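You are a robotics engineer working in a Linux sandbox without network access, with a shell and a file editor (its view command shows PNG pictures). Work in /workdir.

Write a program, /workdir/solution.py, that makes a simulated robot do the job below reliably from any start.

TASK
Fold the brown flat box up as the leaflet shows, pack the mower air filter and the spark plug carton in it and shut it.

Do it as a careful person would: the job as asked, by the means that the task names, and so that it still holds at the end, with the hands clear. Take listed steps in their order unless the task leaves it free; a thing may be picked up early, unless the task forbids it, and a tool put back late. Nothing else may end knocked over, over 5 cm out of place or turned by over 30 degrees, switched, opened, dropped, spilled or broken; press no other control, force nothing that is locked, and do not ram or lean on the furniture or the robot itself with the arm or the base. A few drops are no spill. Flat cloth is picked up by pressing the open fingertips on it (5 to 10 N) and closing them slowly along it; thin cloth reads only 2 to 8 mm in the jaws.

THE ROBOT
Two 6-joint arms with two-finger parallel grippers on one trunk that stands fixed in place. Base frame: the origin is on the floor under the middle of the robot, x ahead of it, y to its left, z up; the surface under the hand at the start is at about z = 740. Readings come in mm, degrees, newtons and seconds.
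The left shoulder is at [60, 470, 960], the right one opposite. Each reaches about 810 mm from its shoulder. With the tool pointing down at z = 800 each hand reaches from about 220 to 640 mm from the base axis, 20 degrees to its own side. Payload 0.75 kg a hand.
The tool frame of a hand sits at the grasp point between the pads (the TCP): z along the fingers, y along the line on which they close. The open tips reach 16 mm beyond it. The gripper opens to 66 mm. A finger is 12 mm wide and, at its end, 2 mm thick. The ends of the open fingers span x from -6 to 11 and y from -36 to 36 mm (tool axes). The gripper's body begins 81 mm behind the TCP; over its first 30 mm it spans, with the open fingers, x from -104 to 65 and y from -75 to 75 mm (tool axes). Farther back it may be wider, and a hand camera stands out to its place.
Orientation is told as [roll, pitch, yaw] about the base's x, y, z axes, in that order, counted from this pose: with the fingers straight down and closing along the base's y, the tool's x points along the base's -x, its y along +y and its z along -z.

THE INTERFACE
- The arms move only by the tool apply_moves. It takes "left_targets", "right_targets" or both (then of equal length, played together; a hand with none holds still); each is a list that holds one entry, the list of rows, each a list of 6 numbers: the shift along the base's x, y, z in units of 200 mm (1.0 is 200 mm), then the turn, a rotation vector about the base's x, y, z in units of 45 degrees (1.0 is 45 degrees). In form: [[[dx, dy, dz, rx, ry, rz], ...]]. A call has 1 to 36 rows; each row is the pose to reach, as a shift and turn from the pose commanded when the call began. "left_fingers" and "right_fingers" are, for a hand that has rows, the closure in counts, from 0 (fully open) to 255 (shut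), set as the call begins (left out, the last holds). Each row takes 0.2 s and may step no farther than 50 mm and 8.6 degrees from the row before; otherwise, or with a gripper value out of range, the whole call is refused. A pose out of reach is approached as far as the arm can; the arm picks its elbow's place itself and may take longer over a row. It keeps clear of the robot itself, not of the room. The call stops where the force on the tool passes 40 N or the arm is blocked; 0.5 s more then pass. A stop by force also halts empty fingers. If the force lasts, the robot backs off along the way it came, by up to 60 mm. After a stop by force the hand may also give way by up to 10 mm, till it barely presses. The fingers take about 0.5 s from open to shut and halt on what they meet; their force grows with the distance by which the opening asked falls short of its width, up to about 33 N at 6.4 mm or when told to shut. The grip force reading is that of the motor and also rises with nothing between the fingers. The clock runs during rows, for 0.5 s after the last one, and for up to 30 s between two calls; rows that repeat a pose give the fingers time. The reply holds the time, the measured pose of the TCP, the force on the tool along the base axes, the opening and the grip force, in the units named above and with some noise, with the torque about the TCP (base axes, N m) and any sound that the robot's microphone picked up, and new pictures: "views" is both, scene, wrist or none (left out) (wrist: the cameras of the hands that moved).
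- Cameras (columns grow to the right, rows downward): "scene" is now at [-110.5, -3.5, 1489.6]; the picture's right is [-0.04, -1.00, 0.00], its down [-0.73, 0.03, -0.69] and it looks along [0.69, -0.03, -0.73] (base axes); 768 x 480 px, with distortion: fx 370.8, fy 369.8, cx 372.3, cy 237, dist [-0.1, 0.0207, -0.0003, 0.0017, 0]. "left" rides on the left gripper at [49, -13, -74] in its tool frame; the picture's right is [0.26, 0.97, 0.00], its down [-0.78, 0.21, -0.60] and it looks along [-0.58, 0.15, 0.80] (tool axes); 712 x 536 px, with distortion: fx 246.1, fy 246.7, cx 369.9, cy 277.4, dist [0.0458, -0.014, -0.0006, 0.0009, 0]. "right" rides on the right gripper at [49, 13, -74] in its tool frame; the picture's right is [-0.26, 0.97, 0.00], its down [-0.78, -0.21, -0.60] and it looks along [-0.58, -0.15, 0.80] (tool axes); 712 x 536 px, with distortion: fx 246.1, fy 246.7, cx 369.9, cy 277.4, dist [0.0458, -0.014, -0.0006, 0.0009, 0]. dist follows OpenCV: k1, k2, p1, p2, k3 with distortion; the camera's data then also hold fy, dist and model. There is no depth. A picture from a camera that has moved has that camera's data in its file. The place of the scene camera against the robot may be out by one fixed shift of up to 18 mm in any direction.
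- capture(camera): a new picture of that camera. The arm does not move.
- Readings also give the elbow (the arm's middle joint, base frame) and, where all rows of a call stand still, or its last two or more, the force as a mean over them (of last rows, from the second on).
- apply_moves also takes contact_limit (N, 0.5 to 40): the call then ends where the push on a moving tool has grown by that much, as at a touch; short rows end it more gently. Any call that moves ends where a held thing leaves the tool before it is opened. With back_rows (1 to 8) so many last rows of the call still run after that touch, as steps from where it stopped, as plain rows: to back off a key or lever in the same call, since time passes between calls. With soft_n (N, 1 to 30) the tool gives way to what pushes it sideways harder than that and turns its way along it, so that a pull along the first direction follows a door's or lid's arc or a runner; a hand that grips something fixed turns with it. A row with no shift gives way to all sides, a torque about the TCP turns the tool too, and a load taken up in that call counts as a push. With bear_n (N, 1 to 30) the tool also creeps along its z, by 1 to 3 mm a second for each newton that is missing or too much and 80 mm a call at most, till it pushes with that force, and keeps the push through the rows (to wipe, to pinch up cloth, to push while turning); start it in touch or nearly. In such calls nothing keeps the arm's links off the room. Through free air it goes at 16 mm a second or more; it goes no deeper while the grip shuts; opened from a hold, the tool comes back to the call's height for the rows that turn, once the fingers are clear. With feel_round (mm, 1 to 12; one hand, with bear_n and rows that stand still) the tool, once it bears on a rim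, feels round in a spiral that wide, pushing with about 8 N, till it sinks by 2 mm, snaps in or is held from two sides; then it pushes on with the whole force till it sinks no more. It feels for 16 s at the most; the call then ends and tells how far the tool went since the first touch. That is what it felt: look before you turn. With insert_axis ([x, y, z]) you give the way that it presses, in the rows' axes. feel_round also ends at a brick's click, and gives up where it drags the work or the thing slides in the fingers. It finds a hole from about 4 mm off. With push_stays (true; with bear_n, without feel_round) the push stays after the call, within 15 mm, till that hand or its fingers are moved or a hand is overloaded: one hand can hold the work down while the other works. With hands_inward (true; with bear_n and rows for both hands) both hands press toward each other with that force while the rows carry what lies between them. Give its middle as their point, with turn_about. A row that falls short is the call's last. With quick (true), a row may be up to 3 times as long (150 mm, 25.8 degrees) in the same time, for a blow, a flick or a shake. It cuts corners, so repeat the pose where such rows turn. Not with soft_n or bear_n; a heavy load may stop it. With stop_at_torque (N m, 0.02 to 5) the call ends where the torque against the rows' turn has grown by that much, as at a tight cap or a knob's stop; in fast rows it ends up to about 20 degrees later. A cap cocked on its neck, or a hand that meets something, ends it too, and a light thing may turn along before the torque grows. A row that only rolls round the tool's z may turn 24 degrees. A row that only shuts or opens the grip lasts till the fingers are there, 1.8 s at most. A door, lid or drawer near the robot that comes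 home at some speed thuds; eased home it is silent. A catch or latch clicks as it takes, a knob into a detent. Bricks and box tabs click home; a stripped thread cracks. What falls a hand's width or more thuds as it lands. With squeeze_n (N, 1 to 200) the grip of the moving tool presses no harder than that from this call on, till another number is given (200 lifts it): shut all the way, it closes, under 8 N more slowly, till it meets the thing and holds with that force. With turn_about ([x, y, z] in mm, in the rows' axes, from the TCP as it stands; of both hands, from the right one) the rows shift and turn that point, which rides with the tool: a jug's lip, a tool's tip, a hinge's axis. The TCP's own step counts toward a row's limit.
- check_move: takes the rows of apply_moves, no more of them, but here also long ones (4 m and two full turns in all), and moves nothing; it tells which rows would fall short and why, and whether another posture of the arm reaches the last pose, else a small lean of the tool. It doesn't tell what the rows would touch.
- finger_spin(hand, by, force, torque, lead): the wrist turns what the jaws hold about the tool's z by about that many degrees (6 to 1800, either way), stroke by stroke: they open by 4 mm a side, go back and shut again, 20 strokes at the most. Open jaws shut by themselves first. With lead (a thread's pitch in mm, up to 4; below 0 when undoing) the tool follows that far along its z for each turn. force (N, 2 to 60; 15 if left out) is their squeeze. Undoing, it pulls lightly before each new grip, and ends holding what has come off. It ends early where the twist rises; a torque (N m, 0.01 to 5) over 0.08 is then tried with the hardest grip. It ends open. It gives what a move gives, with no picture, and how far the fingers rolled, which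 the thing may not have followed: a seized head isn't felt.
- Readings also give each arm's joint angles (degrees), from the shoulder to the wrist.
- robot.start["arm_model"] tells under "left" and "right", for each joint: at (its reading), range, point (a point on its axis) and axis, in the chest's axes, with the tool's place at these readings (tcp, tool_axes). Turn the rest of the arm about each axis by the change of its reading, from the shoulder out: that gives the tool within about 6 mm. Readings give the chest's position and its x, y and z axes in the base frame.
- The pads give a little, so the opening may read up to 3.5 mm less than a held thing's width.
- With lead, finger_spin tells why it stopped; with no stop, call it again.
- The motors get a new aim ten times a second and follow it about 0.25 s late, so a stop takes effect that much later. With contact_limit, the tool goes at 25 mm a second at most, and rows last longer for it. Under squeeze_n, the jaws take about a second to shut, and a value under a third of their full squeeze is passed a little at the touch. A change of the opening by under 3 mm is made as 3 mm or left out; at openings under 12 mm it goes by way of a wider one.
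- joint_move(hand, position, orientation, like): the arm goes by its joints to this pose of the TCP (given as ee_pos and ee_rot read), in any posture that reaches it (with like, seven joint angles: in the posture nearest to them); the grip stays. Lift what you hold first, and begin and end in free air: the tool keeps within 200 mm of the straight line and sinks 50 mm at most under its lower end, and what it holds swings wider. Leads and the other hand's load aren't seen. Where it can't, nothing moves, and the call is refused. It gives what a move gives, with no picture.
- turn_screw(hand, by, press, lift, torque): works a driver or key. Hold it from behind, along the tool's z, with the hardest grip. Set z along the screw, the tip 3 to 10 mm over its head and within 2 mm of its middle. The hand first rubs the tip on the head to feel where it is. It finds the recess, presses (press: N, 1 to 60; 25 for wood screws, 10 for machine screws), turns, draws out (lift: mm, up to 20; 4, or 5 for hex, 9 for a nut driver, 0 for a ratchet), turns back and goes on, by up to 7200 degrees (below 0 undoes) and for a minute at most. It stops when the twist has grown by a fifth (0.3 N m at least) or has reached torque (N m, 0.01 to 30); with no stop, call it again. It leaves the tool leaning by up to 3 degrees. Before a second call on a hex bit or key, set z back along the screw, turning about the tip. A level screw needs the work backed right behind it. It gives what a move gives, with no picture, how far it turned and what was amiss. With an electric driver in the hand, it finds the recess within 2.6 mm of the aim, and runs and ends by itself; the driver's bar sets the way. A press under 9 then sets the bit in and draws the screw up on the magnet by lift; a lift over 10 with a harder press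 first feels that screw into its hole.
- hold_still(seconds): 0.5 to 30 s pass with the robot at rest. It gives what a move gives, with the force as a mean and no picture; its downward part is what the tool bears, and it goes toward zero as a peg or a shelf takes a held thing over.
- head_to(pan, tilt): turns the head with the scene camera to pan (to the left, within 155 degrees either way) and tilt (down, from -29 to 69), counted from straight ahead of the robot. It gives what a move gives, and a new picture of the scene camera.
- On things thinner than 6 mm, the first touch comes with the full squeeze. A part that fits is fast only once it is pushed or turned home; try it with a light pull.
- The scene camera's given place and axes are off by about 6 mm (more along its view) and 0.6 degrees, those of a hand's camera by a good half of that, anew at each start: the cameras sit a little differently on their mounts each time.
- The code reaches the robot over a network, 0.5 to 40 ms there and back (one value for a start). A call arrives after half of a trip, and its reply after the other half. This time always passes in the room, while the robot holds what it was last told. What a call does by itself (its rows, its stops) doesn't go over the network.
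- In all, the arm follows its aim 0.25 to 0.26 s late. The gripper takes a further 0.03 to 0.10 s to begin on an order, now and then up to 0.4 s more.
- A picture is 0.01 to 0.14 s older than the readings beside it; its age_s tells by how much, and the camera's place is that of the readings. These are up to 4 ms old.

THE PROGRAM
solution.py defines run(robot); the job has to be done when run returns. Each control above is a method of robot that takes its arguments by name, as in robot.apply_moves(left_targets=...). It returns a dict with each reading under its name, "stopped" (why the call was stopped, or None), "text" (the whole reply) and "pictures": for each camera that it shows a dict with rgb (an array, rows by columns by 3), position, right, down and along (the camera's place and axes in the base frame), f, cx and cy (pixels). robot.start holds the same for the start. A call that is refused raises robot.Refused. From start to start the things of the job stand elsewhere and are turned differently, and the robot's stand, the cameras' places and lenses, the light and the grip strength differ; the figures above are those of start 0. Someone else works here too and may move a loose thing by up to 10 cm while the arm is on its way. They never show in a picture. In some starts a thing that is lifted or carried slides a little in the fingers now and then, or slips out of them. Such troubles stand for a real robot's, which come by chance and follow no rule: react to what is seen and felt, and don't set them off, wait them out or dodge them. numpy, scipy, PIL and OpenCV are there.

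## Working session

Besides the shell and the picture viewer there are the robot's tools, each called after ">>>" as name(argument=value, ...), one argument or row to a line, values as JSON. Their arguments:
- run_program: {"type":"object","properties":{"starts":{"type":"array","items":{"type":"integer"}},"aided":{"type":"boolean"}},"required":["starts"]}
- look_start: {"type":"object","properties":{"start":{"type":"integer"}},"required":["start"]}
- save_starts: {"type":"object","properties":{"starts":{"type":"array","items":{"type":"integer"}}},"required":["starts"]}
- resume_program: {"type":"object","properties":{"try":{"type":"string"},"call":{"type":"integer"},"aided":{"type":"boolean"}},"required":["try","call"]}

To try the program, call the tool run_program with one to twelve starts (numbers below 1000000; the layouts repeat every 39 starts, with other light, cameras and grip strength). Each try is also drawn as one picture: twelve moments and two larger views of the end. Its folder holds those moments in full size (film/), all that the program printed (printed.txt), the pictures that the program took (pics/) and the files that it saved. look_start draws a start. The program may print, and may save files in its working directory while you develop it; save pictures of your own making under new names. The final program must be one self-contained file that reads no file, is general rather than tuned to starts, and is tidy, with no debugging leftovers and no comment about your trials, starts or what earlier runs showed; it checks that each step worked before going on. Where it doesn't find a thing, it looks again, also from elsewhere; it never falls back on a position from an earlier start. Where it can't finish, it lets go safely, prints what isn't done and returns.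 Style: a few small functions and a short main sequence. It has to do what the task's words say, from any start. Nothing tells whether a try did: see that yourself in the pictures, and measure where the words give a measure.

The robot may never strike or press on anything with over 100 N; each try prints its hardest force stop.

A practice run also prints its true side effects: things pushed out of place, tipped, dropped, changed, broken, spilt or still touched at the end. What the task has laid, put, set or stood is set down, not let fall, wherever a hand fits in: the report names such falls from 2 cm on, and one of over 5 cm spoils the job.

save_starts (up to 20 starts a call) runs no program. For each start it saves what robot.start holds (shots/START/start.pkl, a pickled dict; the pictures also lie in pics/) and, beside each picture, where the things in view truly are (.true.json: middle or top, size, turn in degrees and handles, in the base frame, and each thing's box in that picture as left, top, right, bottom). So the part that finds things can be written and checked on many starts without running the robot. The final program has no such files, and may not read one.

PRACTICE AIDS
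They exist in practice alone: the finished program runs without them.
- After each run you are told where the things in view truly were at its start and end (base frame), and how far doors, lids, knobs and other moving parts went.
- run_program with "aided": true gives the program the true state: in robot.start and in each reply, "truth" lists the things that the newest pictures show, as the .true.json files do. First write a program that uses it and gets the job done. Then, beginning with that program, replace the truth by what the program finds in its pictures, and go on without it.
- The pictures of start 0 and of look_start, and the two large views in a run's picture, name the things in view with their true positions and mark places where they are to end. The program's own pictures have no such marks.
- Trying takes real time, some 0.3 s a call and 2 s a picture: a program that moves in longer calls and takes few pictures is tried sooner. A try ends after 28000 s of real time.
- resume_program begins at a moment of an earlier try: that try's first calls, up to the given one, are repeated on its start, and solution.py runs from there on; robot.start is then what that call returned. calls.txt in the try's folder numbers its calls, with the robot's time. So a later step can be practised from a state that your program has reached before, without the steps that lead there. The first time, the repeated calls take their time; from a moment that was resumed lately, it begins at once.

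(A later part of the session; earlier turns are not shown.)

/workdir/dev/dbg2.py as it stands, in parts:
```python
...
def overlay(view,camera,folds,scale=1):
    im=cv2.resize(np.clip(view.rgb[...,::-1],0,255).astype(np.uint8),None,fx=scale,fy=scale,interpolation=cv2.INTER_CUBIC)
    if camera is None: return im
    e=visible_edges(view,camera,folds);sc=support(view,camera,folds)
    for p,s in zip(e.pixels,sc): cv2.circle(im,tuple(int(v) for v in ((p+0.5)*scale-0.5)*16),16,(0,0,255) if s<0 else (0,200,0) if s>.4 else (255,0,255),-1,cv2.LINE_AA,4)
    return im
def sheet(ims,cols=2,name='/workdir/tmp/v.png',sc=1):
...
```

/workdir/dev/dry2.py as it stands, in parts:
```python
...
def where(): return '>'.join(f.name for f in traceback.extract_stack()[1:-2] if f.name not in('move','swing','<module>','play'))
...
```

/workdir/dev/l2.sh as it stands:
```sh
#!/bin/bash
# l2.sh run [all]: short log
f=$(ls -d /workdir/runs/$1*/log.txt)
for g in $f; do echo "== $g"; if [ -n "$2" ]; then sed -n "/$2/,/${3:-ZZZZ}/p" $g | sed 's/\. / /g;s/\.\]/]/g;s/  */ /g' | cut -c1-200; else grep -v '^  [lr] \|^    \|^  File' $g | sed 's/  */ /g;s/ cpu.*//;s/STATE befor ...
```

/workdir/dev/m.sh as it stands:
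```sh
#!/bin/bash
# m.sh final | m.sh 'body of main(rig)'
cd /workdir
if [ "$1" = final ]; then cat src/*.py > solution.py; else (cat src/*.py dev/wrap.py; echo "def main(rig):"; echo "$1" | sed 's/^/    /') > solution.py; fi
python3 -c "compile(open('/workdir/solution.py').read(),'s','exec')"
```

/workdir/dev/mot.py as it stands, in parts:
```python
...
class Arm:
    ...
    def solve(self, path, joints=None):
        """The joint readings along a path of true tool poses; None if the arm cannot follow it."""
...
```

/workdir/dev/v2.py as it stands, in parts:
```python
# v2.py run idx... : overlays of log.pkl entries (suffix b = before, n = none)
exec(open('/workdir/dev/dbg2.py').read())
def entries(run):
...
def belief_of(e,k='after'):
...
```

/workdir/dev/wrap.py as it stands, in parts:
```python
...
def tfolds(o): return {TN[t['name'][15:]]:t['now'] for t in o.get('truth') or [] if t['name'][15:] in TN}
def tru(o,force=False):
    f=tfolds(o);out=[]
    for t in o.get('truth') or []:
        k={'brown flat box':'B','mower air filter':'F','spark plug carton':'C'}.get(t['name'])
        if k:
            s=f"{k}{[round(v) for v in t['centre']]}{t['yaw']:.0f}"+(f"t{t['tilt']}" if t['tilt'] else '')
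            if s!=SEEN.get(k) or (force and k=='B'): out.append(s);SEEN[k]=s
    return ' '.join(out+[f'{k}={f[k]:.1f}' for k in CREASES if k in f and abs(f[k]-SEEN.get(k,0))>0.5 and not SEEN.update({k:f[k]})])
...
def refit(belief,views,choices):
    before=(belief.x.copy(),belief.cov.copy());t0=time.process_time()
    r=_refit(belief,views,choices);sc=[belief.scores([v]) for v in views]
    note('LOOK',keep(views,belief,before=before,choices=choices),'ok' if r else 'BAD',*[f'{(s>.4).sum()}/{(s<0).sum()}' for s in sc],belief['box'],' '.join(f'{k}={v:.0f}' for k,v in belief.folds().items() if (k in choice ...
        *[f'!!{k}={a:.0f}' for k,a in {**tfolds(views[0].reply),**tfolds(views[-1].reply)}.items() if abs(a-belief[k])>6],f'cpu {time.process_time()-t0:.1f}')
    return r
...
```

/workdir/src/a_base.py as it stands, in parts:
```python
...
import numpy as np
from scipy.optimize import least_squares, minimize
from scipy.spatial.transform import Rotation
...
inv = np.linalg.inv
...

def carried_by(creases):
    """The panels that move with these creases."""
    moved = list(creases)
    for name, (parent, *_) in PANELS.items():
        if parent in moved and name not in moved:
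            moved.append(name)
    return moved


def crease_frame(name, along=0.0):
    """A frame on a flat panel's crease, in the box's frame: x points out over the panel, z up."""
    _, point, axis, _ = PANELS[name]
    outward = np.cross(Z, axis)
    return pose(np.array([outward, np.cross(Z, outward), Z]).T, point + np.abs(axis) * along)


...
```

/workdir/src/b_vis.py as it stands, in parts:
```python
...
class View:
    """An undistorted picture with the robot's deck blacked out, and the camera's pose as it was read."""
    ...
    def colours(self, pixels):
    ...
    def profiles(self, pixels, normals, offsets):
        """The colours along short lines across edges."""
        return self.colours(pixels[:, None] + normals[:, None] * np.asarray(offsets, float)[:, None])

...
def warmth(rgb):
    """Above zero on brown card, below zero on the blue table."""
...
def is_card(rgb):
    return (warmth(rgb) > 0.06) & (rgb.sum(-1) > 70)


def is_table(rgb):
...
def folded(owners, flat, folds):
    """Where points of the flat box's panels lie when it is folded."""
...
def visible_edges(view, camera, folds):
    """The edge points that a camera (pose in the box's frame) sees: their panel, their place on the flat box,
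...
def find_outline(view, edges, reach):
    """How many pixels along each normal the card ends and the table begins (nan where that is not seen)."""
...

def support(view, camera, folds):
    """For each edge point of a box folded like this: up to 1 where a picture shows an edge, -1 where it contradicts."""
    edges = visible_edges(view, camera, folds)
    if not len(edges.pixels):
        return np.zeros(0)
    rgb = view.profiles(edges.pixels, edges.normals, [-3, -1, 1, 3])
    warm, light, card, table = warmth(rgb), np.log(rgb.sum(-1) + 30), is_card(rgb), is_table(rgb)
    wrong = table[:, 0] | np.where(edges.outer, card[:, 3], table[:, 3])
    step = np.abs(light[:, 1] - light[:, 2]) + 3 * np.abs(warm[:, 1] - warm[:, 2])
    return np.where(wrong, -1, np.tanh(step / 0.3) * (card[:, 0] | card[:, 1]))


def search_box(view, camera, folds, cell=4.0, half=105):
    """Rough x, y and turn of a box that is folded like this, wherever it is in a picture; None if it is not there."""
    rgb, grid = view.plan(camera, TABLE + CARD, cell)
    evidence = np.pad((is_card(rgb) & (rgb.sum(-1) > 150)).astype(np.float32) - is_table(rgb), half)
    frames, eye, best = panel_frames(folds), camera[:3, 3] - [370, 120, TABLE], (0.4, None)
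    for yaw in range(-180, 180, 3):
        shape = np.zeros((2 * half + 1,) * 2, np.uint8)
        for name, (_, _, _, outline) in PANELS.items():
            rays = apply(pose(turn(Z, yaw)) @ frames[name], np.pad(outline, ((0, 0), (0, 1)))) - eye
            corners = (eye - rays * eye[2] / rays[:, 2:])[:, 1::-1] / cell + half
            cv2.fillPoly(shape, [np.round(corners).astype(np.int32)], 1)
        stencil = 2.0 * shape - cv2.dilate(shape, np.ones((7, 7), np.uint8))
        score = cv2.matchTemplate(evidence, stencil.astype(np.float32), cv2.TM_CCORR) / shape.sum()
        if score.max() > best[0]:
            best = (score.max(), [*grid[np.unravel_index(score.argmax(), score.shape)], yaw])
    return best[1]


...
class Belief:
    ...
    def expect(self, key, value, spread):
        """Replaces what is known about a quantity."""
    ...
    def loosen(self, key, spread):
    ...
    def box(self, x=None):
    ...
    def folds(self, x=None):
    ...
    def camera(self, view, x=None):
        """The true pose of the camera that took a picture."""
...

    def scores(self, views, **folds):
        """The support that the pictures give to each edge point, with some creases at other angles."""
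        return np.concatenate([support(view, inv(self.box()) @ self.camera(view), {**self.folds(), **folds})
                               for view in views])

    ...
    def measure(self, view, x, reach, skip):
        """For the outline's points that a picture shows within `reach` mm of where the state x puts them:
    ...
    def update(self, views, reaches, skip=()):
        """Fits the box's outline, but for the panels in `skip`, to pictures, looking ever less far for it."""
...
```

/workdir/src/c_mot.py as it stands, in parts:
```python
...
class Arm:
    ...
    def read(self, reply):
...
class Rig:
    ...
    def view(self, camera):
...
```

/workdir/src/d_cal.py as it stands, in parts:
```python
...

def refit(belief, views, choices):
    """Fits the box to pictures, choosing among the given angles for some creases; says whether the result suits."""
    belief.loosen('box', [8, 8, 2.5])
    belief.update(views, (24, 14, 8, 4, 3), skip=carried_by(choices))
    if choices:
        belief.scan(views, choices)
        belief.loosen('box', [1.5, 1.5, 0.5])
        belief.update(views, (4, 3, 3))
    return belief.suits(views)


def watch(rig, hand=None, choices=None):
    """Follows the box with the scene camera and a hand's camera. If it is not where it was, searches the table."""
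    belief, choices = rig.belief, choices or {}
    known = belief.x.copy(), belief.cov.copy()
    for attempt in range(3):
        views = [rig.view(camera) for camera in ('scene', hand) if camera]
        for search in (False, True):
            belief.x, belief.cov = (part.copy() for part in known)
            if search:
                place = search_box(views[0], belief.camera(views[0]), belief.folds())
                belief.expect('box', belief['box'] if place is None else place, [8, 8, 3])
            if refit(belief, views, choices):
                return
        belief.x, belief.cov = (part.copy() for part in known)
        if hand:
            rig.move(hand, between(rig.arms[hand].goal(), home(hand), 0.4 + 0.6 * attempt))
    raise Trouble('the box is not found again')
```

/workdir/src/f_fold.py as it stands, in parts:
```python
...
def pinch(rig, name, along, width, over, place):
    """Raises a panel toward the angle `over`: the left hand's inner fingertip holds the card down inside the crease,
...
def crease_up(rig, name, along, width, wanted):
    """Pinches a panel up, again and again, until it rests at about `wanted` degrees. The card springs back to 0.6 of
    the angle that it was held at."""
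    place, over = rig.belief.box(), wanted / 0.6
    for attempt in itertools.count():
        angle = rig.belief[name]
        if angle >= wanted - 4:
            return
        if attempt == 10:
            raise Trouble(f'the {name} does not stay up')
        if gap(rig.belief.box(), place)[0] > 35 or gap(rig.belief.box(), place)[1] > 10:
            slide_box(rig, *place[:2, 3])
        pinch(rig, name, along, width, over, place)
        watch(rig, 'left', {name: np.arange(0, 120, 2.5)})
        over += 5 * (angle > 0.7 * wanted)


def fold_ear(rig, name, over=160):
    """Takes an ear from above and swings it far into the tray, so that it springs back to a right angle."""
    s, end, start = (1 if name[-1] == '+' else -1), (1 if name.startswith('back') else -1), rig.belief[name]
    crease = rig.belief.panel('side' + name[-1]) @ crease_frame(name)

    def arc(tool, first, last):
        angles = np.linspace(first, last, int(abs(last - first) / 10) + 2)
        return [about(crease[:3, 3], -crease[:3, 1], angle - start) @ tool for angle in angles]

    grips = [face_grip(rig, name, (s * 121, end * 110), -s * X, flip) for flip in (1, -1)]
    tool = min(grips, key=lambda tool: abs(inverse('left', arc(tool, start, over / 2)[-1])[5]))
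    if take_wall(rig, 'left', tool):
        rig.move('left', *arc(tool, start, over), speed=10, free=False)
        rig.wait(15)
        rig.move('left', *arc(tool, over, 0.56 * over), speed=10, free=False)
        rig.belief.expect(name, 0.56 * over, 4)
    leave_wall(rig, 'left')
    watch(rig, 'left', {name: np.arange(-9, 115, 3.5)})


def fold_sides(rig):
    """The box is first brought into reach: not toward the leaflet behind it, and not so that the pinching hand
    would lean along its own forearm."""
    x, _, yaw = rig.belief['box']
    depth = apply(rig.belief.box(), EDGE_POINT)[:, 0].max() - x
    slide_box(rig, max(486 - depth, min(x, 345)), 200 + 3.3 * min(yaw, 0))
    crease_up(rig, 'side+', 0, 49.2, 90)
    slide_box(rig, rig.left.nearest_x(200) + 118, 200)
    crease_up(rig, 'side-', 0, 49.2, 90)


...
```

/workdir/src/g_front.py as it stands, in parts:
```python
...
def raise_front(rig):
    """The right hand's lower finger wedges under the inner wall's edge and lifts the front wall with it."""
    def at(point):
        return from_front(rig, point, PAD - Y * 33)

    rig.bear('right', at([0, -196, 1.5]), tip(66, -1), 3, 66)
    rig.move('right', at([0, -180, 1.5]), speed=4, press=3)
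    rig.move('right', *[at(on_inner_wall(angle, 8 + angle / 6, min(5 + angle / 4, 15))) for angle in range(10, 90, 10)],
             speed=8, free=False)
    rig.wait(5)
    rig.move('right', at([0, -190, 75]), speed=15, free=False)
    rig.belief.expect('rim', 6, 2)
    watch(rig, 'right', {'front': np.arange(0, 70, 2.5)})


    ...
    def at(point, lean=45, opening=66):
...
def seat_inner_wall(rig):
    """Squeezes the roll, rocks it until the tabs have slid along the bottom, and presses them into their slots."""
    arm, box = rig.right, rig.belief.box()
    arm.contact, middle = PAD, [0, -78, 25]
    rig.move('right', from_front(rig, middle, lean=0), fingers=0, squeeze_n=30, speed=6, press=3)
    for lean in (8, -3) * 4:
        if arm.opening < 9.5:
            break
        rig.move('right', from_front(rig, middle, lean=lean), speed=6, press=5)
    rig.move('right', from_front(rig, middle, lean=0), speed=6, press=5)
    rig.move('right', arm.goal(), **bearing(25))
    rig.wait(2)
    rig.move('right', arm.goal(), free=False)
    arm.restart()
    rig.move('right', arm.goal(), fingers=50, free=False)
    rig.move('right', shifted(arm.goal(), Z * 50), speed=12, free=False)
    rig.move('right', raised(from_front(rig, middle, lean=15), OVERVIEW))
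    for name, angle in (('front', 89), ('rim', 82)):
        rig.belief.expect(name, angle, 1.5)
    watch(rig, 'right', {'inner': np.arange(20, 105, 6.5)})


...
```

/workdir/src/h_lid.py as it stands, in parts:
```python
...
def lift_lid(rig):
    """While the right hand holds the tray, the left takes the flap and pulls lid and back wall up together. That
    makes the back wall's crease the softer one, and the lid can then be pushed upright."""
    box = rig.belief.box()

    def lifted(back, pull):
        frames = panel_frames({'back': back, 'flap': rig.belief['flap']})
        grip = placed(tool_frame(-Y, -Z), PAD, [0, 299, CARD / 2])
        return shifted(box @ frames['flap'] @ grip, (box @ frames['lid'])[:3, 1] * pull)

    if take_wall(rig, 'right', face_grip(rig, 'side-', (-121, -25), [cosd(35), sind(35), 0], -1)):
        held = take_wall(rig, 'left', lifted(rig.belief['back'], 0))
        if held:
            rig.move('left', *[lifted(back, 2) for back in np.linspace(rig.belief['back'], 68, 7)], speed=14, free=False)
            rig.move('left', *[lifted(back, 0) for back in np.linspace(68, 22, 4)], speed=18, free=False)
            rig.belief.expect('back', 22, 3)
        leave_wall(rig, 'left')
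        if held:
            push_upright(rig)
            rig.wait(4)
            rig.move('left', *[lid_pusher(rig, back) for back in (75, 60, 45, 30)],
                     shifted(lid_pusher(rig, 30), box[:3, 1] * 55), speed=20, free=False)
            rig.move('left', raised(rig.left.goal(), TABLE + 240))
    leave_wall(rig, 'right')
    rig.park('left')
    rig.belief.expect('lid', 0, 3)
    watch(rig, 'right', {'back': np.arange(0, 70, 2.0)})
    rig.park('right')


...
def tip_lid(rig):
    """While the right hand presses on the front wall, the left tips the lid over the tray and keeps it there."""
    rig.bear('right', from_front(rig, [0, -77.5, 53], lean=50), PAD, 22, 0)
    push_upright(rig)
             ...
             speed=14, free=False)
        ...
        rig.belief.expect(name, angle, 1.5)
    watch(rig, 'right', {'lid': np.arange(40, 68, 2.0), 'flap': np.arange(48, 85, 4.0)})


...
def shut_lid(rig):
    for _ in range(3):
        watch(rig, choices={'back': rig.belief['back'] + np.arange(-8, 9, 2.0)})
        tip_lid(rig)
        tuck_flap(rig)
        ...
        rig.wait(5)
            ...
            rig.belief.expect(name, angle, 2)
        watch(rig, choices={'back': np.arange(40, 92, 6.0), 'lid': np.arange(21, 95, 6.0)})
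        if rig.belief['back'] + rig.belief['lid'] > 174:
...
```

View /workdir/tmp/v.png

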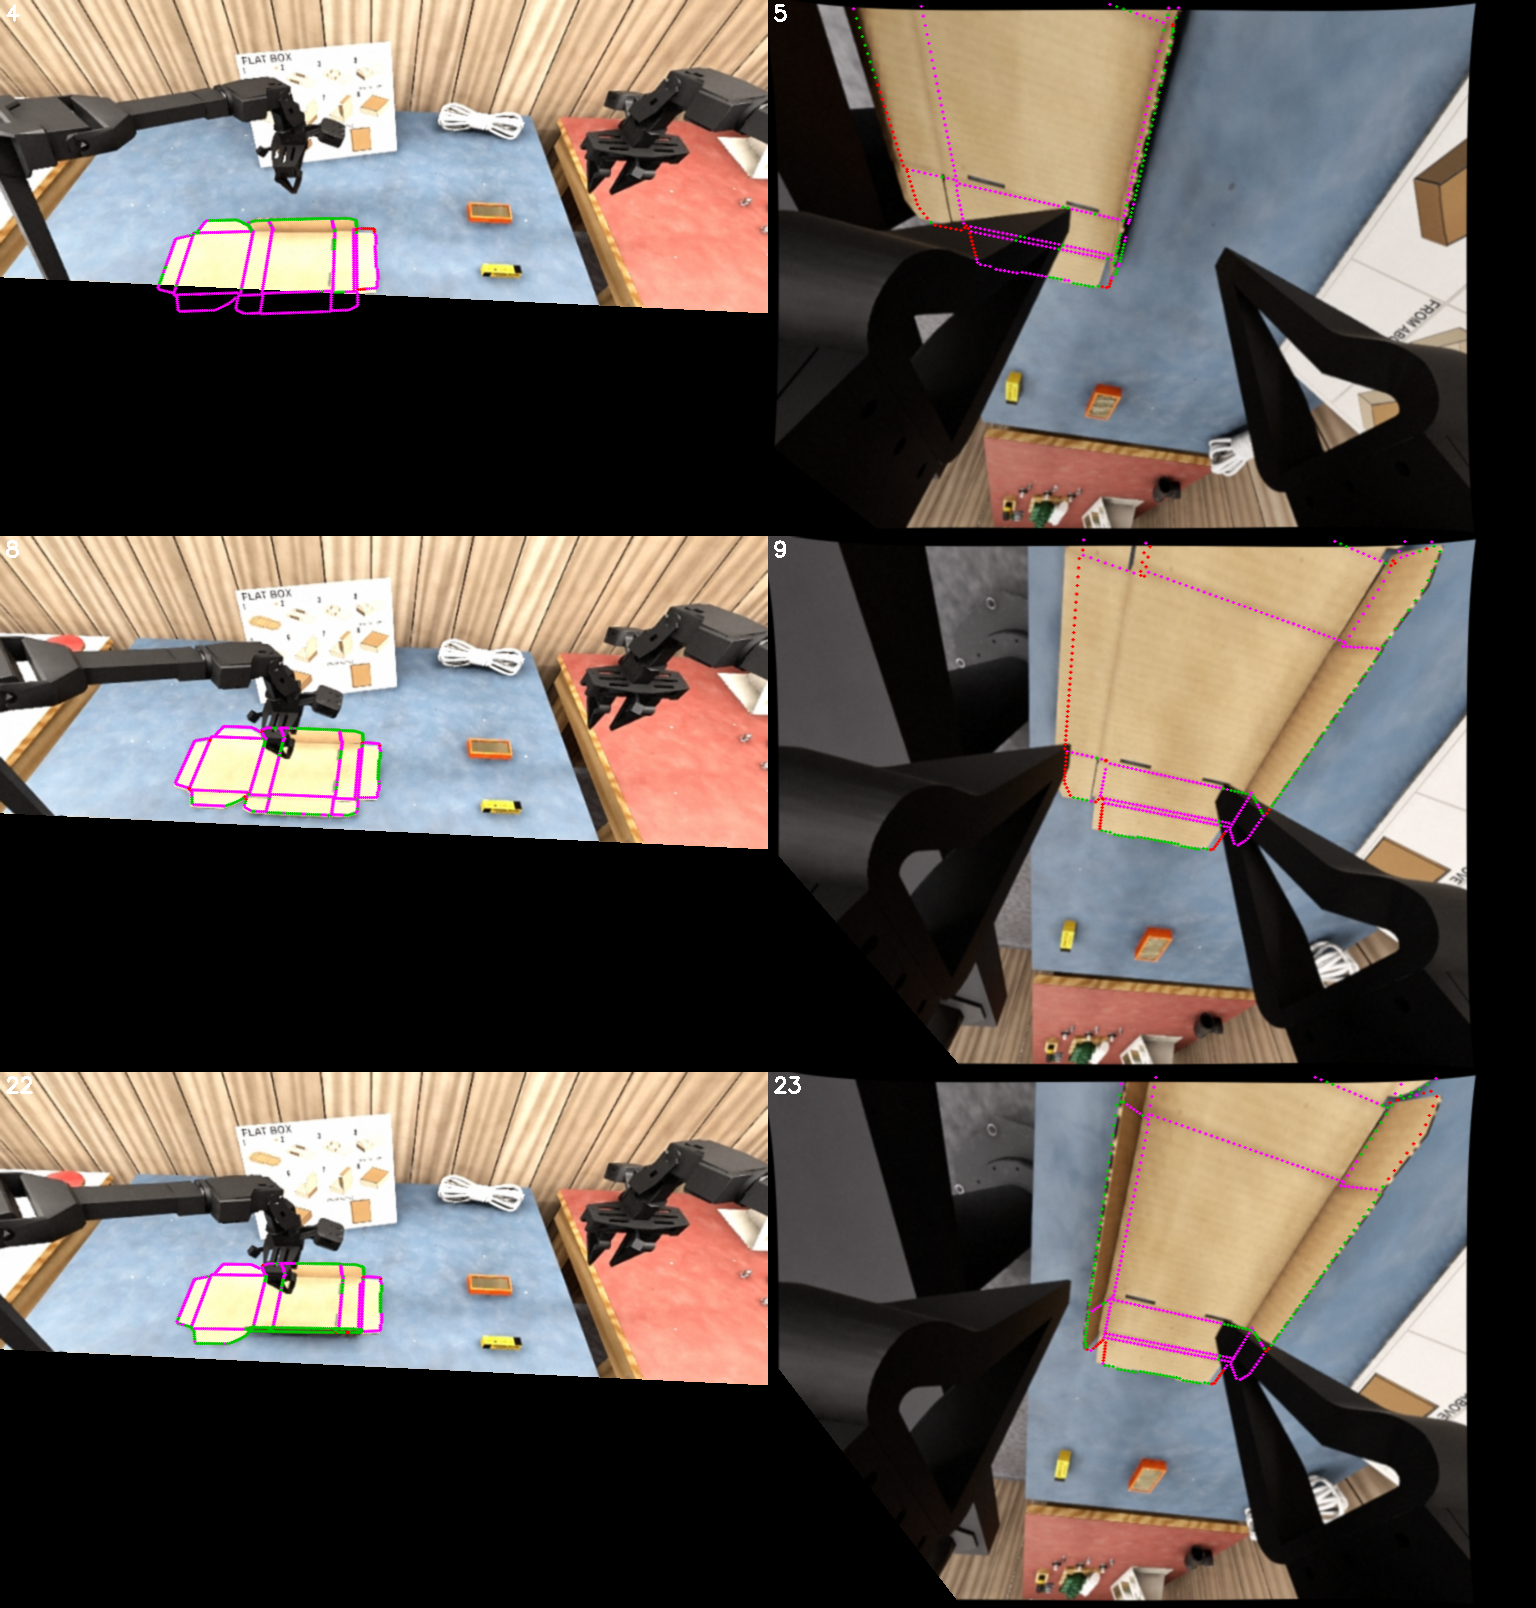

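```bash
cd /workdir; cat > dev/t1.py <<'E'
import sys;A=sys.argv[1:];sys.argv=sys.argv[:1]
exec(open('/workdir/dev/v2.py').read())
L=entries('056');es=[L[4],L[5]];vs=[View(e['camera'],e['reply']) for e in es];b=belief_of(es[0],'before');ch=es[0]['choices']
print(b['box'],b['side+'],np.sqrt(np.diag(b.cov))[b.at['box']])
b.loosen('box',[8,8,2.5])
import copy
for r in [(24,),(24,14),(24,14,8),(24,14,8,4,3)]:
    c=copy.deepcopy(b);c.update(vs,r,skip=carried_by(ch));print(r,c['box'],[len(c.measure(v,c.x,3,carried_by(ch))[0]) for v in vs])
for x in range(300,330,3):
    c=copy.deepcopy(b);c.expect('box',[x,198.5,3.6],[3,3,1]);c.expect('side+',84,1);print(x,[round(c.scores([v]).sum()) for v in vs],[len(c.measure(v,c.x,3,carried_by(ch))[0]) for v in vs])
E
python3 dev/t1.py
```

```text
[332.5 197.7   3.8] 85.05700852430265 [3. 3. 1.]
(24,) [315.3 199.2   5.5] [50, 18]
(24, 14) [315.4 199.    5.5] [50, 18]
(24, 14, 8) [315.5 198.9   5.5] [50, 17]
(24, 14, 8, 4, 3) [315.6 199.    5.6] [50, 17]
300 [93, -21] [53, 11]
303 [116, 36] [56, 19]
306 [131, 111] [57, 21]
309 [125, 66] [59, 20]
312 [91, 21] [58, 17]
315 [57, -35] [54, 13]
318 [49, -90] [40, 16]
321 [-49, -133] [20, 18]
324 [-69, -141] [18, 17]
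327 [-89, -147] [14, 14]
```

```bash
cd /workdir; cat > dev/t2.py <<'E'
import sys;A=sys.argv[1:];sys.argv=sys.argv[:1]
exec(open('/workdir/dev/v2.py').read())
out=[]
for n in range(0,39):
    o=pickle.load(open(f'/workdir/shots/{n}/start.pkl','rb'));r=[]
    for c in ('left','scene'):
        v=View(c,o);s=v.rgb.sum(-1);card=is_card(v.rgb)&(s>150);tab=is_table(v.rgb)
        r+= [np.percentile(s,85),np.median(s[tab])]
        if c=='left':
            f=np.zeros(s.shape,np.uint8);cv2.fillPoly(f,[np.array([[285,222],[150,250],[100,330],[200,340]])],1);r.append(np.percentile(s[f>0],90))
    out.append(r)
out=np.array(out);print(out.min(0),np.median(out,0),out.max(0),(out[:,2]/out[:,0]).max().round(2))
L=entries('056')
for i in (5,9,23,22):
    v=View(L[i]['camera'],L[i]['reply']);s=v.rgb.sum(-1);print(np.percentile(s,85),np.median(s[is_table(v.rgb)]),v.rgb[225,200],v.rgb[240,170],v.rgb[150,345])
ims=[]
for i in (5,23,22,25):
    v=View(L[i]['camera'],L[i]['reply']);s=v.rgb.sum(-1);im=overlay(v,None,None);im[(s<0.25*np.percentile(s,85))]=(0,0,255);ims.append(im)
sheet(ims,2,sc=0.7)
E
python3 dev/t2.py
```

```text
[435.4 295.8  34.7 320.3 281.1] [531.  374.9  96.9 430.1 379.5] [707.9 529.3 709.3 586.5 567. ] 1.26
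473.4587 378.00958 [34.  29.1 24.1] [31.3 26.3 22.5] [189.  161.8 118.8]
522.61584 430.849 [31.2 28.6 27. ] [23.7 21.3 20.7] [204.  174.4 130.3]
494.87802 429.24133 [30.  26.6 25.7] [23.1 20.5 19.9] [110.3  72.5  38.8]
624.18445 589.79663 [254.3 253.6 203.8] [182.3 202.5 224. ] [254.9 254.9 254.9]
```

View /workdir/tmp/v.png

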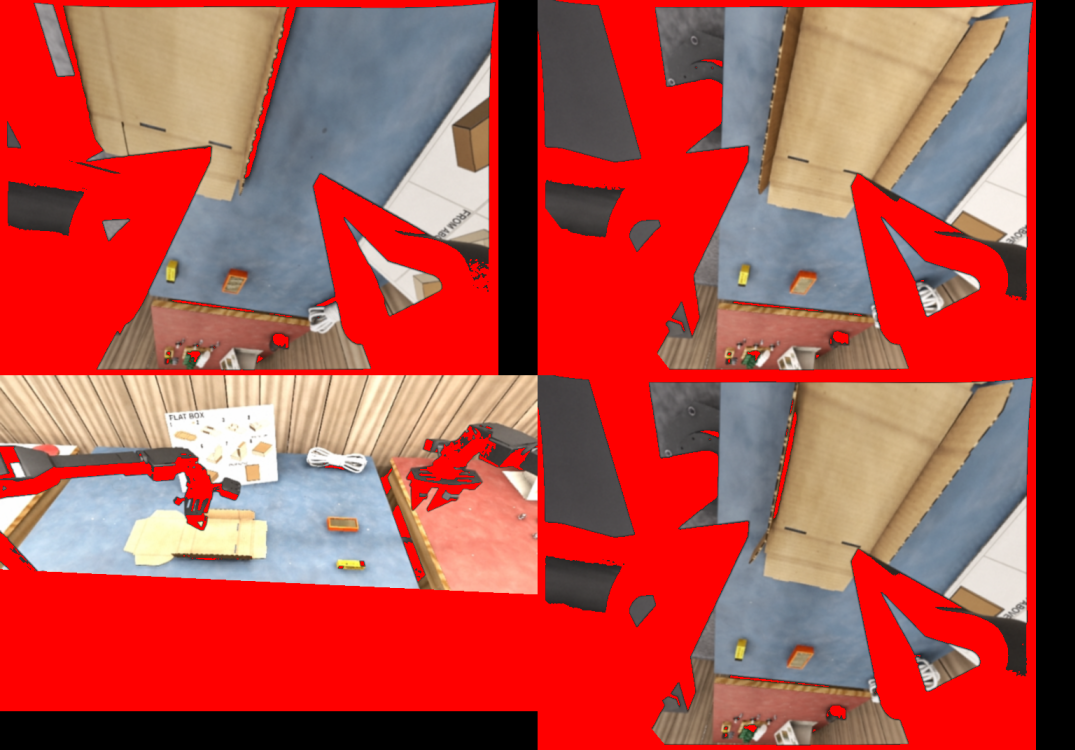

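```bash
cd /workdir; cp -r src src_055; python3 - <<'E'
p='src/b_vis.py';s=open(p).read()
s=s.replace('''    return (warmth(rgb) > 0.06) & (rgb.sum(-1) > 70)''','''    return rgb[..., 0] - rgb[..., 2] > np.clip(0.06 * rgb.sum(-1), 15, 32)''')
old=s[s.index("def support("):s.index("def search_box")]
s=s.replace(old,'''def support(view, edges, reach=0):
    """For each edge point and each pixel that it may lie off along its normal, up to `reach`:
    up to 1 where the picture shows an edge, -1 where it contradicts."""
    rgb = view.profiles(edges.pixels, edges.normals, np.arange(-reach - 3, reach + 4))
    warm, light, card, table = warmth(rgb), np.log(rgb.sum(-1) + 30), is_card(rgb), is_table(rgb)
    wrong = table[:, :-6] | np.where(edges.outer[:, None], card[:, 6:], table[:, 6:])
    step = np.abs(light[:, 2:-4] - light[:, 4:-2]) + 3 * np.abs(warm[:, 2:-4] - warm[:, 4:-2])
    return np.where(wrong, -1, np.tanh(step / 0.3) * (card[:, :-6] | card[:, 2:-4]))


''')
s=s.replace('''        return self.colours(pixels[:, None] + normals[:, None] * np.asarray(offsets, float)[:, None])''',
'''        lines = pixels[:, None] + normals[:, None] * np.asarray(offsets, float)[:, None]
        return self.colours(lines) if len(lines) else np.zeros((0, len(offsets), 3))''')
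old=s[s.index("    def scores(self"):]
s=s.replace(old,'''    def edges(self, view, x):
        return visible_edges(view, inv(self.box(x)) @ self.camera(view, x), self.folds(x))

    def slopes(self, view, x, edges, which):
        """How many pixels the edges move along their normals with some entries of the state x."""
        slopes = np.zeros((len(edges.pixels), len(x)))
        for i in which:
            near = x + np.eye(len(x))[i] * 0.01
            points = folded(edges.owners, edges.flat, self.folds(near))
            pixels = view.pixels(inv(self.box(near)) @ self.camera(view, near), points)
            slopes[:, i] = ((pixels - edges.pixels) * edges.normals).sum(1) / 0.01
        return slopes

    def suits(self, views):
        """Whether the pictures show the box as it is believed to be."""
        scores = np.concatenate([support(view, self.edges(view, self.x)) for view in views])
        return (scores > 0.4).sum() > max(50, 4 * (scores < 0).sum())

    def votes(self, view, x, shifts):
        """The support that a picture gives to the state x with the box moved by each of the shifts."""
        edges = self.edges(view, x)
        slopes = self.slopes(view, x, edges, self.at['box'])[:, self.at['box']]
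        scores = gaussian_filter1d(support(view, edges, 60), 0.6 if view.name == 'scene' else 1.2)
        columns = np.clip(shifts @ slopes.T + 60.5, 0, 120).astype(int)
        return scores[np.arange(len(scores)), columns].sum(1)

    def scan(self, views, choices, step, count):
        """Tries the given angles on some creases, with the box moved and turned by up to `count` steps each way,
        and expects what suits the pictures best."""
        shifts = np.array(list(itertools.product(range(-count, count + 1), repeat=3))) * [step, step, step / 4]
        which, tried = [self.at[name][0] for name in choices], []
        for angles in itertools.product(*choices.values()):
            x = self.x.copy()
            x[which] = angles
            merit = sum(self.votes(view, x, shifts) for view in views) - 0.2 * np.linalg.norm(shifts, axis=1)
            tried.append((merit.max() - 0.04 * np.abs(x - self.x).sum(), angles, shifts[merit.argmax()]))
        _, angles, shift = max(tried, key=lambda trial: trial[0])
        self.expect('box', self['box'] + shift, [1.5, 1.5, 0.5])
        for name, angle in zip(choices, angles):
            self.expect(name, angle, 2.5)

    def measure(self, view, x, reach):
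        """For the outline's points that a picture shows within `reach` mm of where the state x puts them:
        how many pixels off they are, how that changes with the state, and the reach in pixels."""
        edges = self.edges(view, x)
        distance = np.linalg.norm(self.box(x)[:3, 3] - self.camera(view, x)[:3, 3])
        reach = max(2, round(reach * view.matrix[0, 0] / distance))
        offsets = find_outline(view, edges, reach)
        slopes = self.slopes(view, x, edges, np.flatnonzero(np.diag(self.cov) > 2 * self.SURE ** 2))
        found = edges.outer & ~np.isnan(offsets)
        return offsets[found], slopes[found], np.full(found.sum(), reach)

    def update(self, views, reaches):
        """Fits the box's outline to pictures, looking ever less far for it."""
        self.expect('jitter', 0.0, self.SPREAD['jitter'])
        prior, x = inv(self.cov), self.x.copy()
        for reach in reaches:
            offsets, slopes, spans = map(np.concatenate, zip(*(self.measure(view, x, reach) for view in views)))
            step = np.zeros(len(x))
            for scale in spans / np.arange(1, 6)[:, None]:
                weight = 1 / (1 + ((offsets - slopes @ step) / scale) ** 2) ** 2 / (scale + 1) ** 2
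                information = prior + slopes.T @ (slopes * weight[:, None])
                step = np.linalg.solve(information, slopes.T @ (weight * offsets) + prior @ (self.x - x))
            x = x + step
        self.x, self.cov = x, inv(information)
''')
open(p,'w').write(s)
p='src/a_base.py';s=open(p).read()
s=s.replace("from scipy.optimize","from scipy.ndimage import gaussian_filter1d\nfrom scipy.optimize")
old=s[s.index("def carried_by"):s.index("def crease_frame")]
s=s.replace(old,'')
open(p,'w').write(s)
p='src/d_cal.py';s=open(p).read()
old=s[s.index("def refit"):s.index("def watch")]
s=s.replace(old,'''def refit(belief, views, choices):
    """Fits the box to pictures, choosing among the given angles for some creases; says whether the result suits."""
    belief.scan(views, choices, 3.5, 7)
    belief.scan(views, {name: belief[name] + np.arange(-5, 6, 2.5) for name in choices}, 1.5, 4)
    belief.update(views, (4, 3, 3))
    return belief.suits(views)


''')
open(p,'w').write(s)
p='dev/dbg2.py';s=open(p).read()
s=s.replace("sc=support(view,camera,folds)","sc=support(view,e)[:,0]");open(p,'w').write(s)
p='dev/wrap.py';s=open(p).read()
s=s.replace("sc=[belief.scores([v]) for v in views]","sc=[support(v,belief.edges(v,belief.x)) for v in views]");open(p,'w').write(s)
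E
cat > dev/t3.py <<'E'
# replay the LOOKs of runs offline; other creases taken from the truth
import sys;A=sys.argv[1:];sys.argv=sys.argv[:1]
exec(open('/workdir/dev/v2.py').read())
W=open('/workdir/dev/wrap.py').read();exec(W[W.index("TN={"):W.index("def tru(")])
for run in A:
    run,_,rng=run.partition(':');lo,hi=map(int,rng.split('-')) if rng else (0,999)
    L=entries(run);i=0;T={};print('==',run)
    while i<len(L):
        e=L[i];es=[e]
        if 'choices' in e and i+1<len(L) and L[i+1]['camera']!='scene' and 'choices' in L[i+1]: es.append(L[i+1])
        j=i;i+=len(es)
        for q in es: T.update(tfolds(q['reply']))
        if 'choices' not in e or not lo<=j<=hi: continue
        vs=[View(q['camera'],q['reply']) for q in es];b=belief_of(e,'before');ch=e['choices']
        if os.environ.get('ST'): ch={k:np.arange(v[0],v[-1]+1,float(os.environ['ST'])) for k,v in ch.items()}
        for k,v in T.items():
            if k not in ch and abs(v-b[k])>5 and not os.environ.get('RAW'): b.expect(k,v,1)
        t0=time.time();ok=refit(b,vs,ch);sc=[support(v,b.edges(v,b.x)) for v in vs]
        B=[t for q in es for t in q['reply'].get('truth') or [] if t['name']=='brown flat box']
        print(j,'ok' if ok else 'BAD',*[f'{(s>.4).sum()}/{(s<0).sum()}' for s in sc],b['box']-[*B[0]['centre'][:2],B[0]['yaw']] if B else '',*[f"{k} {b[k]:.0f} true {T.get(k)}" for k in ch],f'{time.time()-t0:.1f}s')
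E
ST=5 python3 dev/t3.py 055_start19 056
```

```text
== 055_start19
10 BAD 97/118 56/132 [-30.   -3.2  -5.7] 0.3s
12 ok 276/3 215/19 [-4.4  0.2  0. ] 0.3s
14 ok 243/3 201/21 [-4.2  0.1  0.7] 0.3s
16 ok 233/2 146/10 [-5.3 -0.8  0.4] side+ 5 true 2.6 1.9s
18 ok 222/1 146/11 [-4.9 -0.7  0.7] side+ 10 true 8.7 1.8s
20 ok 226/5 142/15 [-4.2 -0.5  0.4] side+ 30 true 30.1 2.0s
22 ok 215/3 141/3 [-5.1 -0.1  0.1] side+ 77 true 76.8 1.8s
24 ok 198/3 143/2 [-4.5 -1.1 -0. ] side+ 78 true 76.8 1.8s
26 ok 218/2 140/3 [-4.7 -0.9  0.4] side+ 77 true 76.8 1.8s
28 ok 209/2 147/4 [-5.3 -1.4  0.9] side+ 77 true 76.8 1.8s
30 ok 196/2 140/3 [-5.4 -1.   0.7] side+ 77 true 76.8 1.8s
== 056
0 ok 209/2 166/2 [-5.1  0.2  0.6] side+ 84 true 82.6 1.9s
2 ok 216/2 144/2 [-5.4 -0.2  0.8] side+ 85 true 83.9 1.8s
4 ok 178/0 133/2 [-4.3 -0.4  0.5] side+ 84 true 84.3 1.8s
6 ok 292/0 137/8 [-4.8  0.3  0.1] 0.2s
8 ok 302/1 187/19 [-5.2 -0.9  0.4] side- 7 true 5.2 1.9s
10 ok 308/1 251/23 [-5.6 -0.4  0.4] side- 8 true 5.2 2.0s
12 ok 298/1 181/21 [-5.1  0.1  0.1] side- 7 true 4.1 1.8s
14 ok 308/0 258/23 [-5.3  0.6  0.2] side- 8 true 4.1 1.9s
16 ok 287/1 184/21 [-5.7 -0.4 -0. ] side- 13 true 12.3 1.8s
18 ok 305/2 258/19 [-6.5 -0.1  0. ] side- 19 true 12.3 1.9s
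20 ok 319/2 207/20 [-5.3 -0.5 -0.2] side- 33 true 32.4 1.8s
22 ok 354/0 225/5 [-5.4 -0.2  0.3] side- 75 true 73.6 1.8s
24 ok 351/0 153/6 [-4.9 -0.4  0.4] side- 89 true 89.1 1.8s
26 ok 357/0 159/8 [-4.7 -0.7  0.7] side- 94 true 94.0 1.8s
28 ok 349/0 215/12 [-5.3  0.2  0.5] side- 96 true 94.4 1.8s
30 ok 346/2 220/9 [-5.1  0.1  0.2] side- 96 true 95.8 1.8s
32 ok 354/1 211/9 [-4.3  0.   0.1] side- 97 true 97.2 1.8s
```

```bash
cd /workdir; dev/l2.sh 056 'STATE before slide_box' 'call 379' | grep -v "LOOK\| 3[0-9]\] \[\|17[0-9]\] " | head -90
```

```text
== /workdir/runs/056_start19/log.txt
STATE before slide_box 390.4736294795645 200 call 243 clock 440.9 real 134
 l [69 21 59] [94 21 62] e [-2 -1 1] P 0 F [ 0 -1 4] w 25.3 t 445 
 l [75 15 29] [100 15 33] e [0 0 0] P 0 F [-3 1 3] w 25.3 t 448 
 l [76 14 29] [100 14 32] e [ 0 -1 -0] P 0 F [-8 3 1] w 23.9 t 452 side+=84.5
 l [ 72 26 107] [ 95 26 110] e [ 1 -1 -1] P 0 F [-0 -0 -4] w 23.9 t 454 
STATE before pinch side- 0 49.2 150.0 call 253 clock 456.0 real 146
 l [-146 1 7] [-81 0 10] e [0 1 1] P 0 F [ 0 -0 4] w 65.7 t 461 
 l [-146 1 1] [-81 1 4] e [0 1 1] P 0 F [-1 1 9] w 65.5 t 463 B[394, 197, 741]0
 l [-146 1 1] [-81 1 4] e [0 1 1] P 24 F [ 4 -5 27] w 65.4 t 464 
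 l [-143 1 1] [-85 1 4] e [-3 1 1] P 24 F [-5 -0 25] w 58.2 t 465 B[392, 197, 741]-1 side-=1.0
 l [-131 1 19] [-87 2 4] e [-3 2 -0] P 24 F [-4 4 20] w 47.0 t 468 side-=5.2
 l [-128 1 19] [-83 2 4] e [-3 2 1] P 7 F [-5 4 7] w 47.6 t 472 B[394, 198, 741]0
 l [-140 -1 21] [-77 0 4] e [ 4 -0 0] P 7 F [ 5 -2 7] w 65.2 t 474 B[399, 197, 741]0
 l [-96 62 204] [-43 101 205] e [ 0 -1 5] P 0 F [ 6 -5 -1] w 65.7 t 484 
STATE before pinch side- 0 49.2 150.0 call 269 clock 483.8 real 172
 l [-146 -0 6] [-80 -0 9] e [ 1 -0 0] P 0 F [-1 -0 5] w 65.7 t 490 side-=3.0
 l [-146 -0 4] [-80 -0 7] e [ 1 -0 4] P 0 F [-1 3 16] w 65.8 t 491 B[399, 197, 743]0t1 side-=0.9
 l [-146 -0 3] [-81 0 7] e [ 0 -0 4] P 24 F [ 1 -3 26] w 65.1 t 493 
 l [-145 -0 3] [-91 0 6] e [-7 0 3] P 24 F [-9 1 27] w 54.5 t 495 B[400, 197, 743]0t1 back ear-=0.6
 l [-136 0 17] [-95 1 3] e [-11 0 -1] P 24 F [-15 6 27] w 43.4 t 497 B[403, 198, 741]0 side-=4.1
 l [-125 2 18] [-82 2 4] e [-3 2 1] P 7 F [-4 5 10] w 45.4 t 502 B[410, 199, 741]1
 l [-147 -1 20] [-83 0 4] e [ 8 -1 0] P 7 F [ 6 -1 11] w 65.9 t 504 B[410, 197, 741]1
 l [-95 62 205] [-41 100 206] e [ 0 -2 6] P 0 F [ 4 -3 -1] w 65.9 t 514 
STATE before pinch side- 0 49.2 150.0 call 285 clock 513.9 real 202
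 l [-147 -0 5] [-81 -1 8] e [-1 -0 -1] P 0 F [-1 1 3] w 65.9 t 521 
 l [-148 1 1] [-82 1 4] e [-1 1 1] P 0 F [-3 4 10] w 65.7 t 522 B[408, 196, 741]1
 l [-147 0 1] [-81 1 4] e [-1 1 1] P 24 F [ 2 -5 24] w 65.9 t 524 B[409, 196, 741]1
 l [-146 1 1] [-85 1 3] e [-5 1 1] P 24 F [-6 -0 24] w 60.8 t 525 B[408, 196, 741]1 side-=4.8
 l [-140 1 21] [-89 1 4] e [-8 1 0] P 24 F [-12 9 29] w 53.8 t 527 B[409, 196, 741]1 side-=29.0
 l [-133 2 20] [-85 3 4] e [-3 2 0] P 7 F [-5 6 9] w 50.7 t 532 B[413, 197, 741]1 side-=12.3
 l [-155 -0 20] [-92 0 4] e [ 8 -1 0] P 7 F [ 8 -2 10] w 65.8 t 534 B[408, 194, 741]1
 l [-94 63 204] [-40 101 205] e [-0 -1 5] P 0 F [ 5 -4 0] w 65.7 t 544 
STATE before pinch side- 0 49.2 150.0 call 302 clock 544.1 real 236
 l [-150 1 8] [-84 1 9] e [-1 1 1] P 0 F [0 0 3] w 65.7 t 550 
 l [-150 2 3] [-85 2 4] e [-1 2 1] P 0 F [-3 4 10] w 65.4 t 552 
 l [-150 2 3] [-84 2 4] e [-1 2 1] P 21 F [-1 -2 25] w 65.4 t 553 B[406, 193, 741]1
 l [-145 2 3] [-87 2 4] e [-4 2 1] P 21 F [-3 2 16] w 58.1 t 554 B[405, 193, 741]1 side+=83.9 side-=13.1
 l [-142 2 16] [-87 2 4] e [-5 2 1] P 21 F [-8 5 19] w 56.7 t 556 side-=28.6
 l [-136 2 25] [-92 2 4] e [-8 1 -0] P 21 F [-9 7 19] w 48.7 t 558 B[408, 194, 741]1 side-=38.4
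 l [-112 -3 40] [-87 -3 11] e [-2 -3 4] P 7 F [-2 0 7] w 38.8 t 567 B[419, 193, 741]3
 l [-136 -1 28] [-85 -1 4] e [ 9 -3 -0] P 7 F [ 9 -5 9] w 56.7 t 569 B[417, 194, 741]2 side-=32.5
 l [-154 -0 19] [-90 -0 4] e [ 9 -4 -0] P 7 F [ 9 -4 9] w 65.9 t 571 B[412, 194, 741]2
STATE before pinch side- 0 49.2 150.0 call 319 clock 575.2 real 270
 l [-147 1 8] [-81 1 9] e [-1 1 0] P 0 F [-1 0 3] w 65.7 t 581 
 l [-147 1 3] [-82 1 4] e [-1 1 1] P 0 F [-3 5 8] w 65.5 t 582 B[408, 195, 741]2
 l [-147 0 2] [-81 0 4] e [-1 0 1] P 21 F [ 0 -3 22] w 65.5 t 584 B[409, 194, 741]2
 l [-138 1 3] [-84 1 4] e [-2 1 1] P 21 F [-3 3 18] w 53.2 t 585 B[407, 194, 741]1 side-=38.0
 l [-128 1 12] [-86 1 4] e [-3 1 -0] P 21 F [-9 9 26] w 43.3 t 586 B[406, 194, 741]1 side-=63.0
 l [-115 1 17] [-86 1 4] e [-3 1 -1] P 21 F [-9 9 25] w 32.1 t 588 side-=88.8
 l [-104 0 16] [-89 0 4] e [-5 0 -2] P 21 F [-11 8 22] w 19.5 t 590 B[408, 194, 741]2 side-=110.2
 l [-96 -1 16] [-86 -1 4] e [-5 -1 -2] P 21 F [-14 9 24] w 15.5 t 592 B[411, 193, 741]2 side-=124.7
 l [-93 -2 18] [-81 -2 4] e [-2 -2 1] P 7 F [-7 4 8] w 18.1 t 606 B[416, 193, 741]2 side-=121.6
 l [-106 -4 25] [-78 -4 5] e [ 8 -4 0] P 7 F [ 9 -5 8] w 33.9 t 608 B[418, 192, 741]2 side-=91.1
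 l [-135 -3 28] [-85 -3 4] e [ 9 -4 0] P 7 F [ 9 -4 10] w 55.6 t 609 B[413, 192, 741]2 side-=73.7
 l [-155 -2 20] [-91 -2 4] e [10 -4 0] P 7 F [ 8 -4 10] w 65.9 t 611 B[407, 192, 741]1
STATE before pinch side- 0 49.2 150.0 call 337 clock 615.3 real 313
 l [-121 -0 9] [-55 -0 9] e [ 0 -0 1] P 0 F [ 0 -2 1] w 65.7 t 623 
 l [-120 -2 3] [-54 -1 4] e [ 1 -1 1] P 0 F [ 1 -0 3] w 65.7 t 624 
 l [-120 -1 3] [-54 -1 4] e [ 1 -1 1] P 25 F [ 5 -5 20] w 65.9 t 626 B[405, 192, 741]1
 l [-112 1 3] [-58 0 4] e [-1 1 1] P 25 F [ 1 -1 14] w 53.1 t 627 B[401, 193, 741]1 side-=74.4
 l [-103 1 12] [-61 1 4] e [-3 1 -0] P 25 F [-9 10 31] w 43.0 t 629 B[400, 193, 741]1 side-=98.5
 l [-95 1 20] [-60 1 4] e [-4 1 -0] P 25 F [-9 9 28] w 37.9 t 630 side-=116.2
 l [-87 0 23] [-60 1 4] e [-4 0 -1] P 25 F [-11 11 28] w 32.9 t 632 side-=127.9
 l [-82 -0 18] [-62 0 4] e [-6 -0 -1] P 25 F [-12 11 28] w 23.9 t 633 side-=142.4 front ear-=-15.6 back ear-=-15.5
 l [-80 -1 17] [-63 -0 4] e [-7 -1 -0] P 25 F [-9 6 27] w 20.9 t 635 B[401, 193, 741]1 side-=147.1 front ear-=-28.1 back ear-=-28.1
STOP stopped in row 1 (left hand): the held thing left the tool; the commanded pose is now the measured one
 l [-71 -3 16] [-55 -3 5] e [-1 -3 1] P 7 F [-4 3 8] w 19.6 t 650 B[409, 192, 741]2 side-=149.5 front ear-=-38.1 back ear-=-38.1
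 l [-83 -2 21] [-52 -3 5] e [ 8 -4 1] P 7 F [ 9 -7 7] w 34.7 t 651 B[414, 191, 741]2 side-=113.5 front ear-=-19.6 back ear-=-19.6
 l [-107 -0 23] [-55 -1 4] e [10 -4 0] P 7 F [ 9 -7 8] w 55.7 t 652 B[411, 193, 741]2 side-=89.2
 l [-125 2 20] [-60 2 4] e [10 -4 0] P 7 F [ 9 -5 9] w 65.9 t 654 B[406, 194, 741]1
STATE before pinch side- 0 49.2 155.0 call 359 clock 657.7 real 357
 l [-109 -1 8] [-47 -1 9] e [-0 -1 -0] P 0 F [-3 5 2] w 62.7 t 664 
 l [-106 -2 3] [-44 -3 5] e [ 3 -2 2] P 0 F [-1 -0 2] w 62.7 t 665 
 l [-108 -2 2] [-45 -3 4] e [ 1 -3 1] P 25 F [ 3 -4 19] w 63.1 t 667 B[403, 195, 741]1
 l [-102 -1 3] [-48 -2 4] e [-2 -1 1] P 25 F [-1 -1 18] w 54.7 t 668 B[401, 196, 741]1 side-=91.3
 l [-96 -1 13] [-47 -2 4] e [-0 -1 -0] P 25 F [-8 6 29] w 49.6 t 670 side-=120.3
 l [-88 -2 22] [-47 -1 4] e [ 0 -1 -1] P 25 F [-7 8 28] w 45.2 t 672 side-=125.1
 l [-80 -2 27] [-47 -2 4] e [ 0 -2 -1] P 25 F [-9 9 27] w 40.0 t 674 side-=132.2
 l [-74 -2 21] [-49 -2 4] e [-1 -2 -1] P 25 F [-11 9 29] w 29.5 t 675 side-=146.3 front ear-=-29.2 back ear-=-29.1
 l [-70 -2 17] [-53 -2 4] e [-5 -2 -1] P 25 F [-12 9 28] w 21.8 t 676 side-=155.3 front ear-=-59.1 back ear-=-59.0
 l [-65 -3 19] [-48 -2 6] e [-2 -2 2] P 7 F [-7 4 7] w 21.8 t 690 B[406, 195, 741]1 side-=153.5 front ear-=-55.1 back ear-=-55.5
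 l [-78 -3 22] [-45 -3 5] e [ 6 -4 1] P 7 F [ 8 -4 7] w 37.0 t 691 B[407, 195, 741]1 side-=133.6 front ear-=-37.7 back ear-=-37.7
 l [-99 -3 24] [-47 -3 4] e [10 -5 0] P 7 F [ 9 -4 8] w 56.0 t 693 B[406, 194, 741]1 side-=96.3
 l [-116 -3 20] [-52 -3 4] e [10 -5 0] P 7 F [ 9 -4 10] w 65.9 t 694 B[401, 195, 741]1 side-=94.0
STATE before pinch side- 0 49.2 160.0 call 379 clock 698.2 real 400
```

```bash
cd /workdir; python3 - <<'E'
p='src/f_fold.py';s=open(p).read()
s=s.replace("0, 49.2, 90)","0, 49.2, 85)").replace("np.arange(0, 120, 2.5)","np.arange(0, 116, 5)").replace("np.arange(-9, 115, 3.5)","np.arange(-15, 116, 5)")
open(p,'w').write(s)
p='src/g_front.py';s=open(p).read()
s=s.replace("np.arange(0, 70, 2.5)","np.arange(0, 71, 5)").replace("np.arange(20, 105, 6.5)","np.arange(20, 105, 7)")
open(p,'w').write(s)
p='src/h_lid.py';s=open(p).read()
s=s.replace("np.arange(0, 70, 2.0)","np.arange(0, 70, 3)").replace("{'lid': np.arange(40, 68, 2.0), 'flap': np.arange(48, 85, 4.0)}","{'lid': np.arange(42, 68, 3), 'flap': np.arange(50, 85, 8)}").replace("np.arange(-8, 9, 2.0)","np.arange(-9, 10, 3)")
s=s.replace("{'back': np.arange(40, 92, 6.0), 'lid': np.arange(21, 95, 6.0)}","{'back': np.arange(40, 92, 8), 'lid': np.arange(21, 95, 8)}")
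open(p,'w').write(s)
E
dev/m.sh 'steps(rig,survey)'
```

```text
(no output)
```

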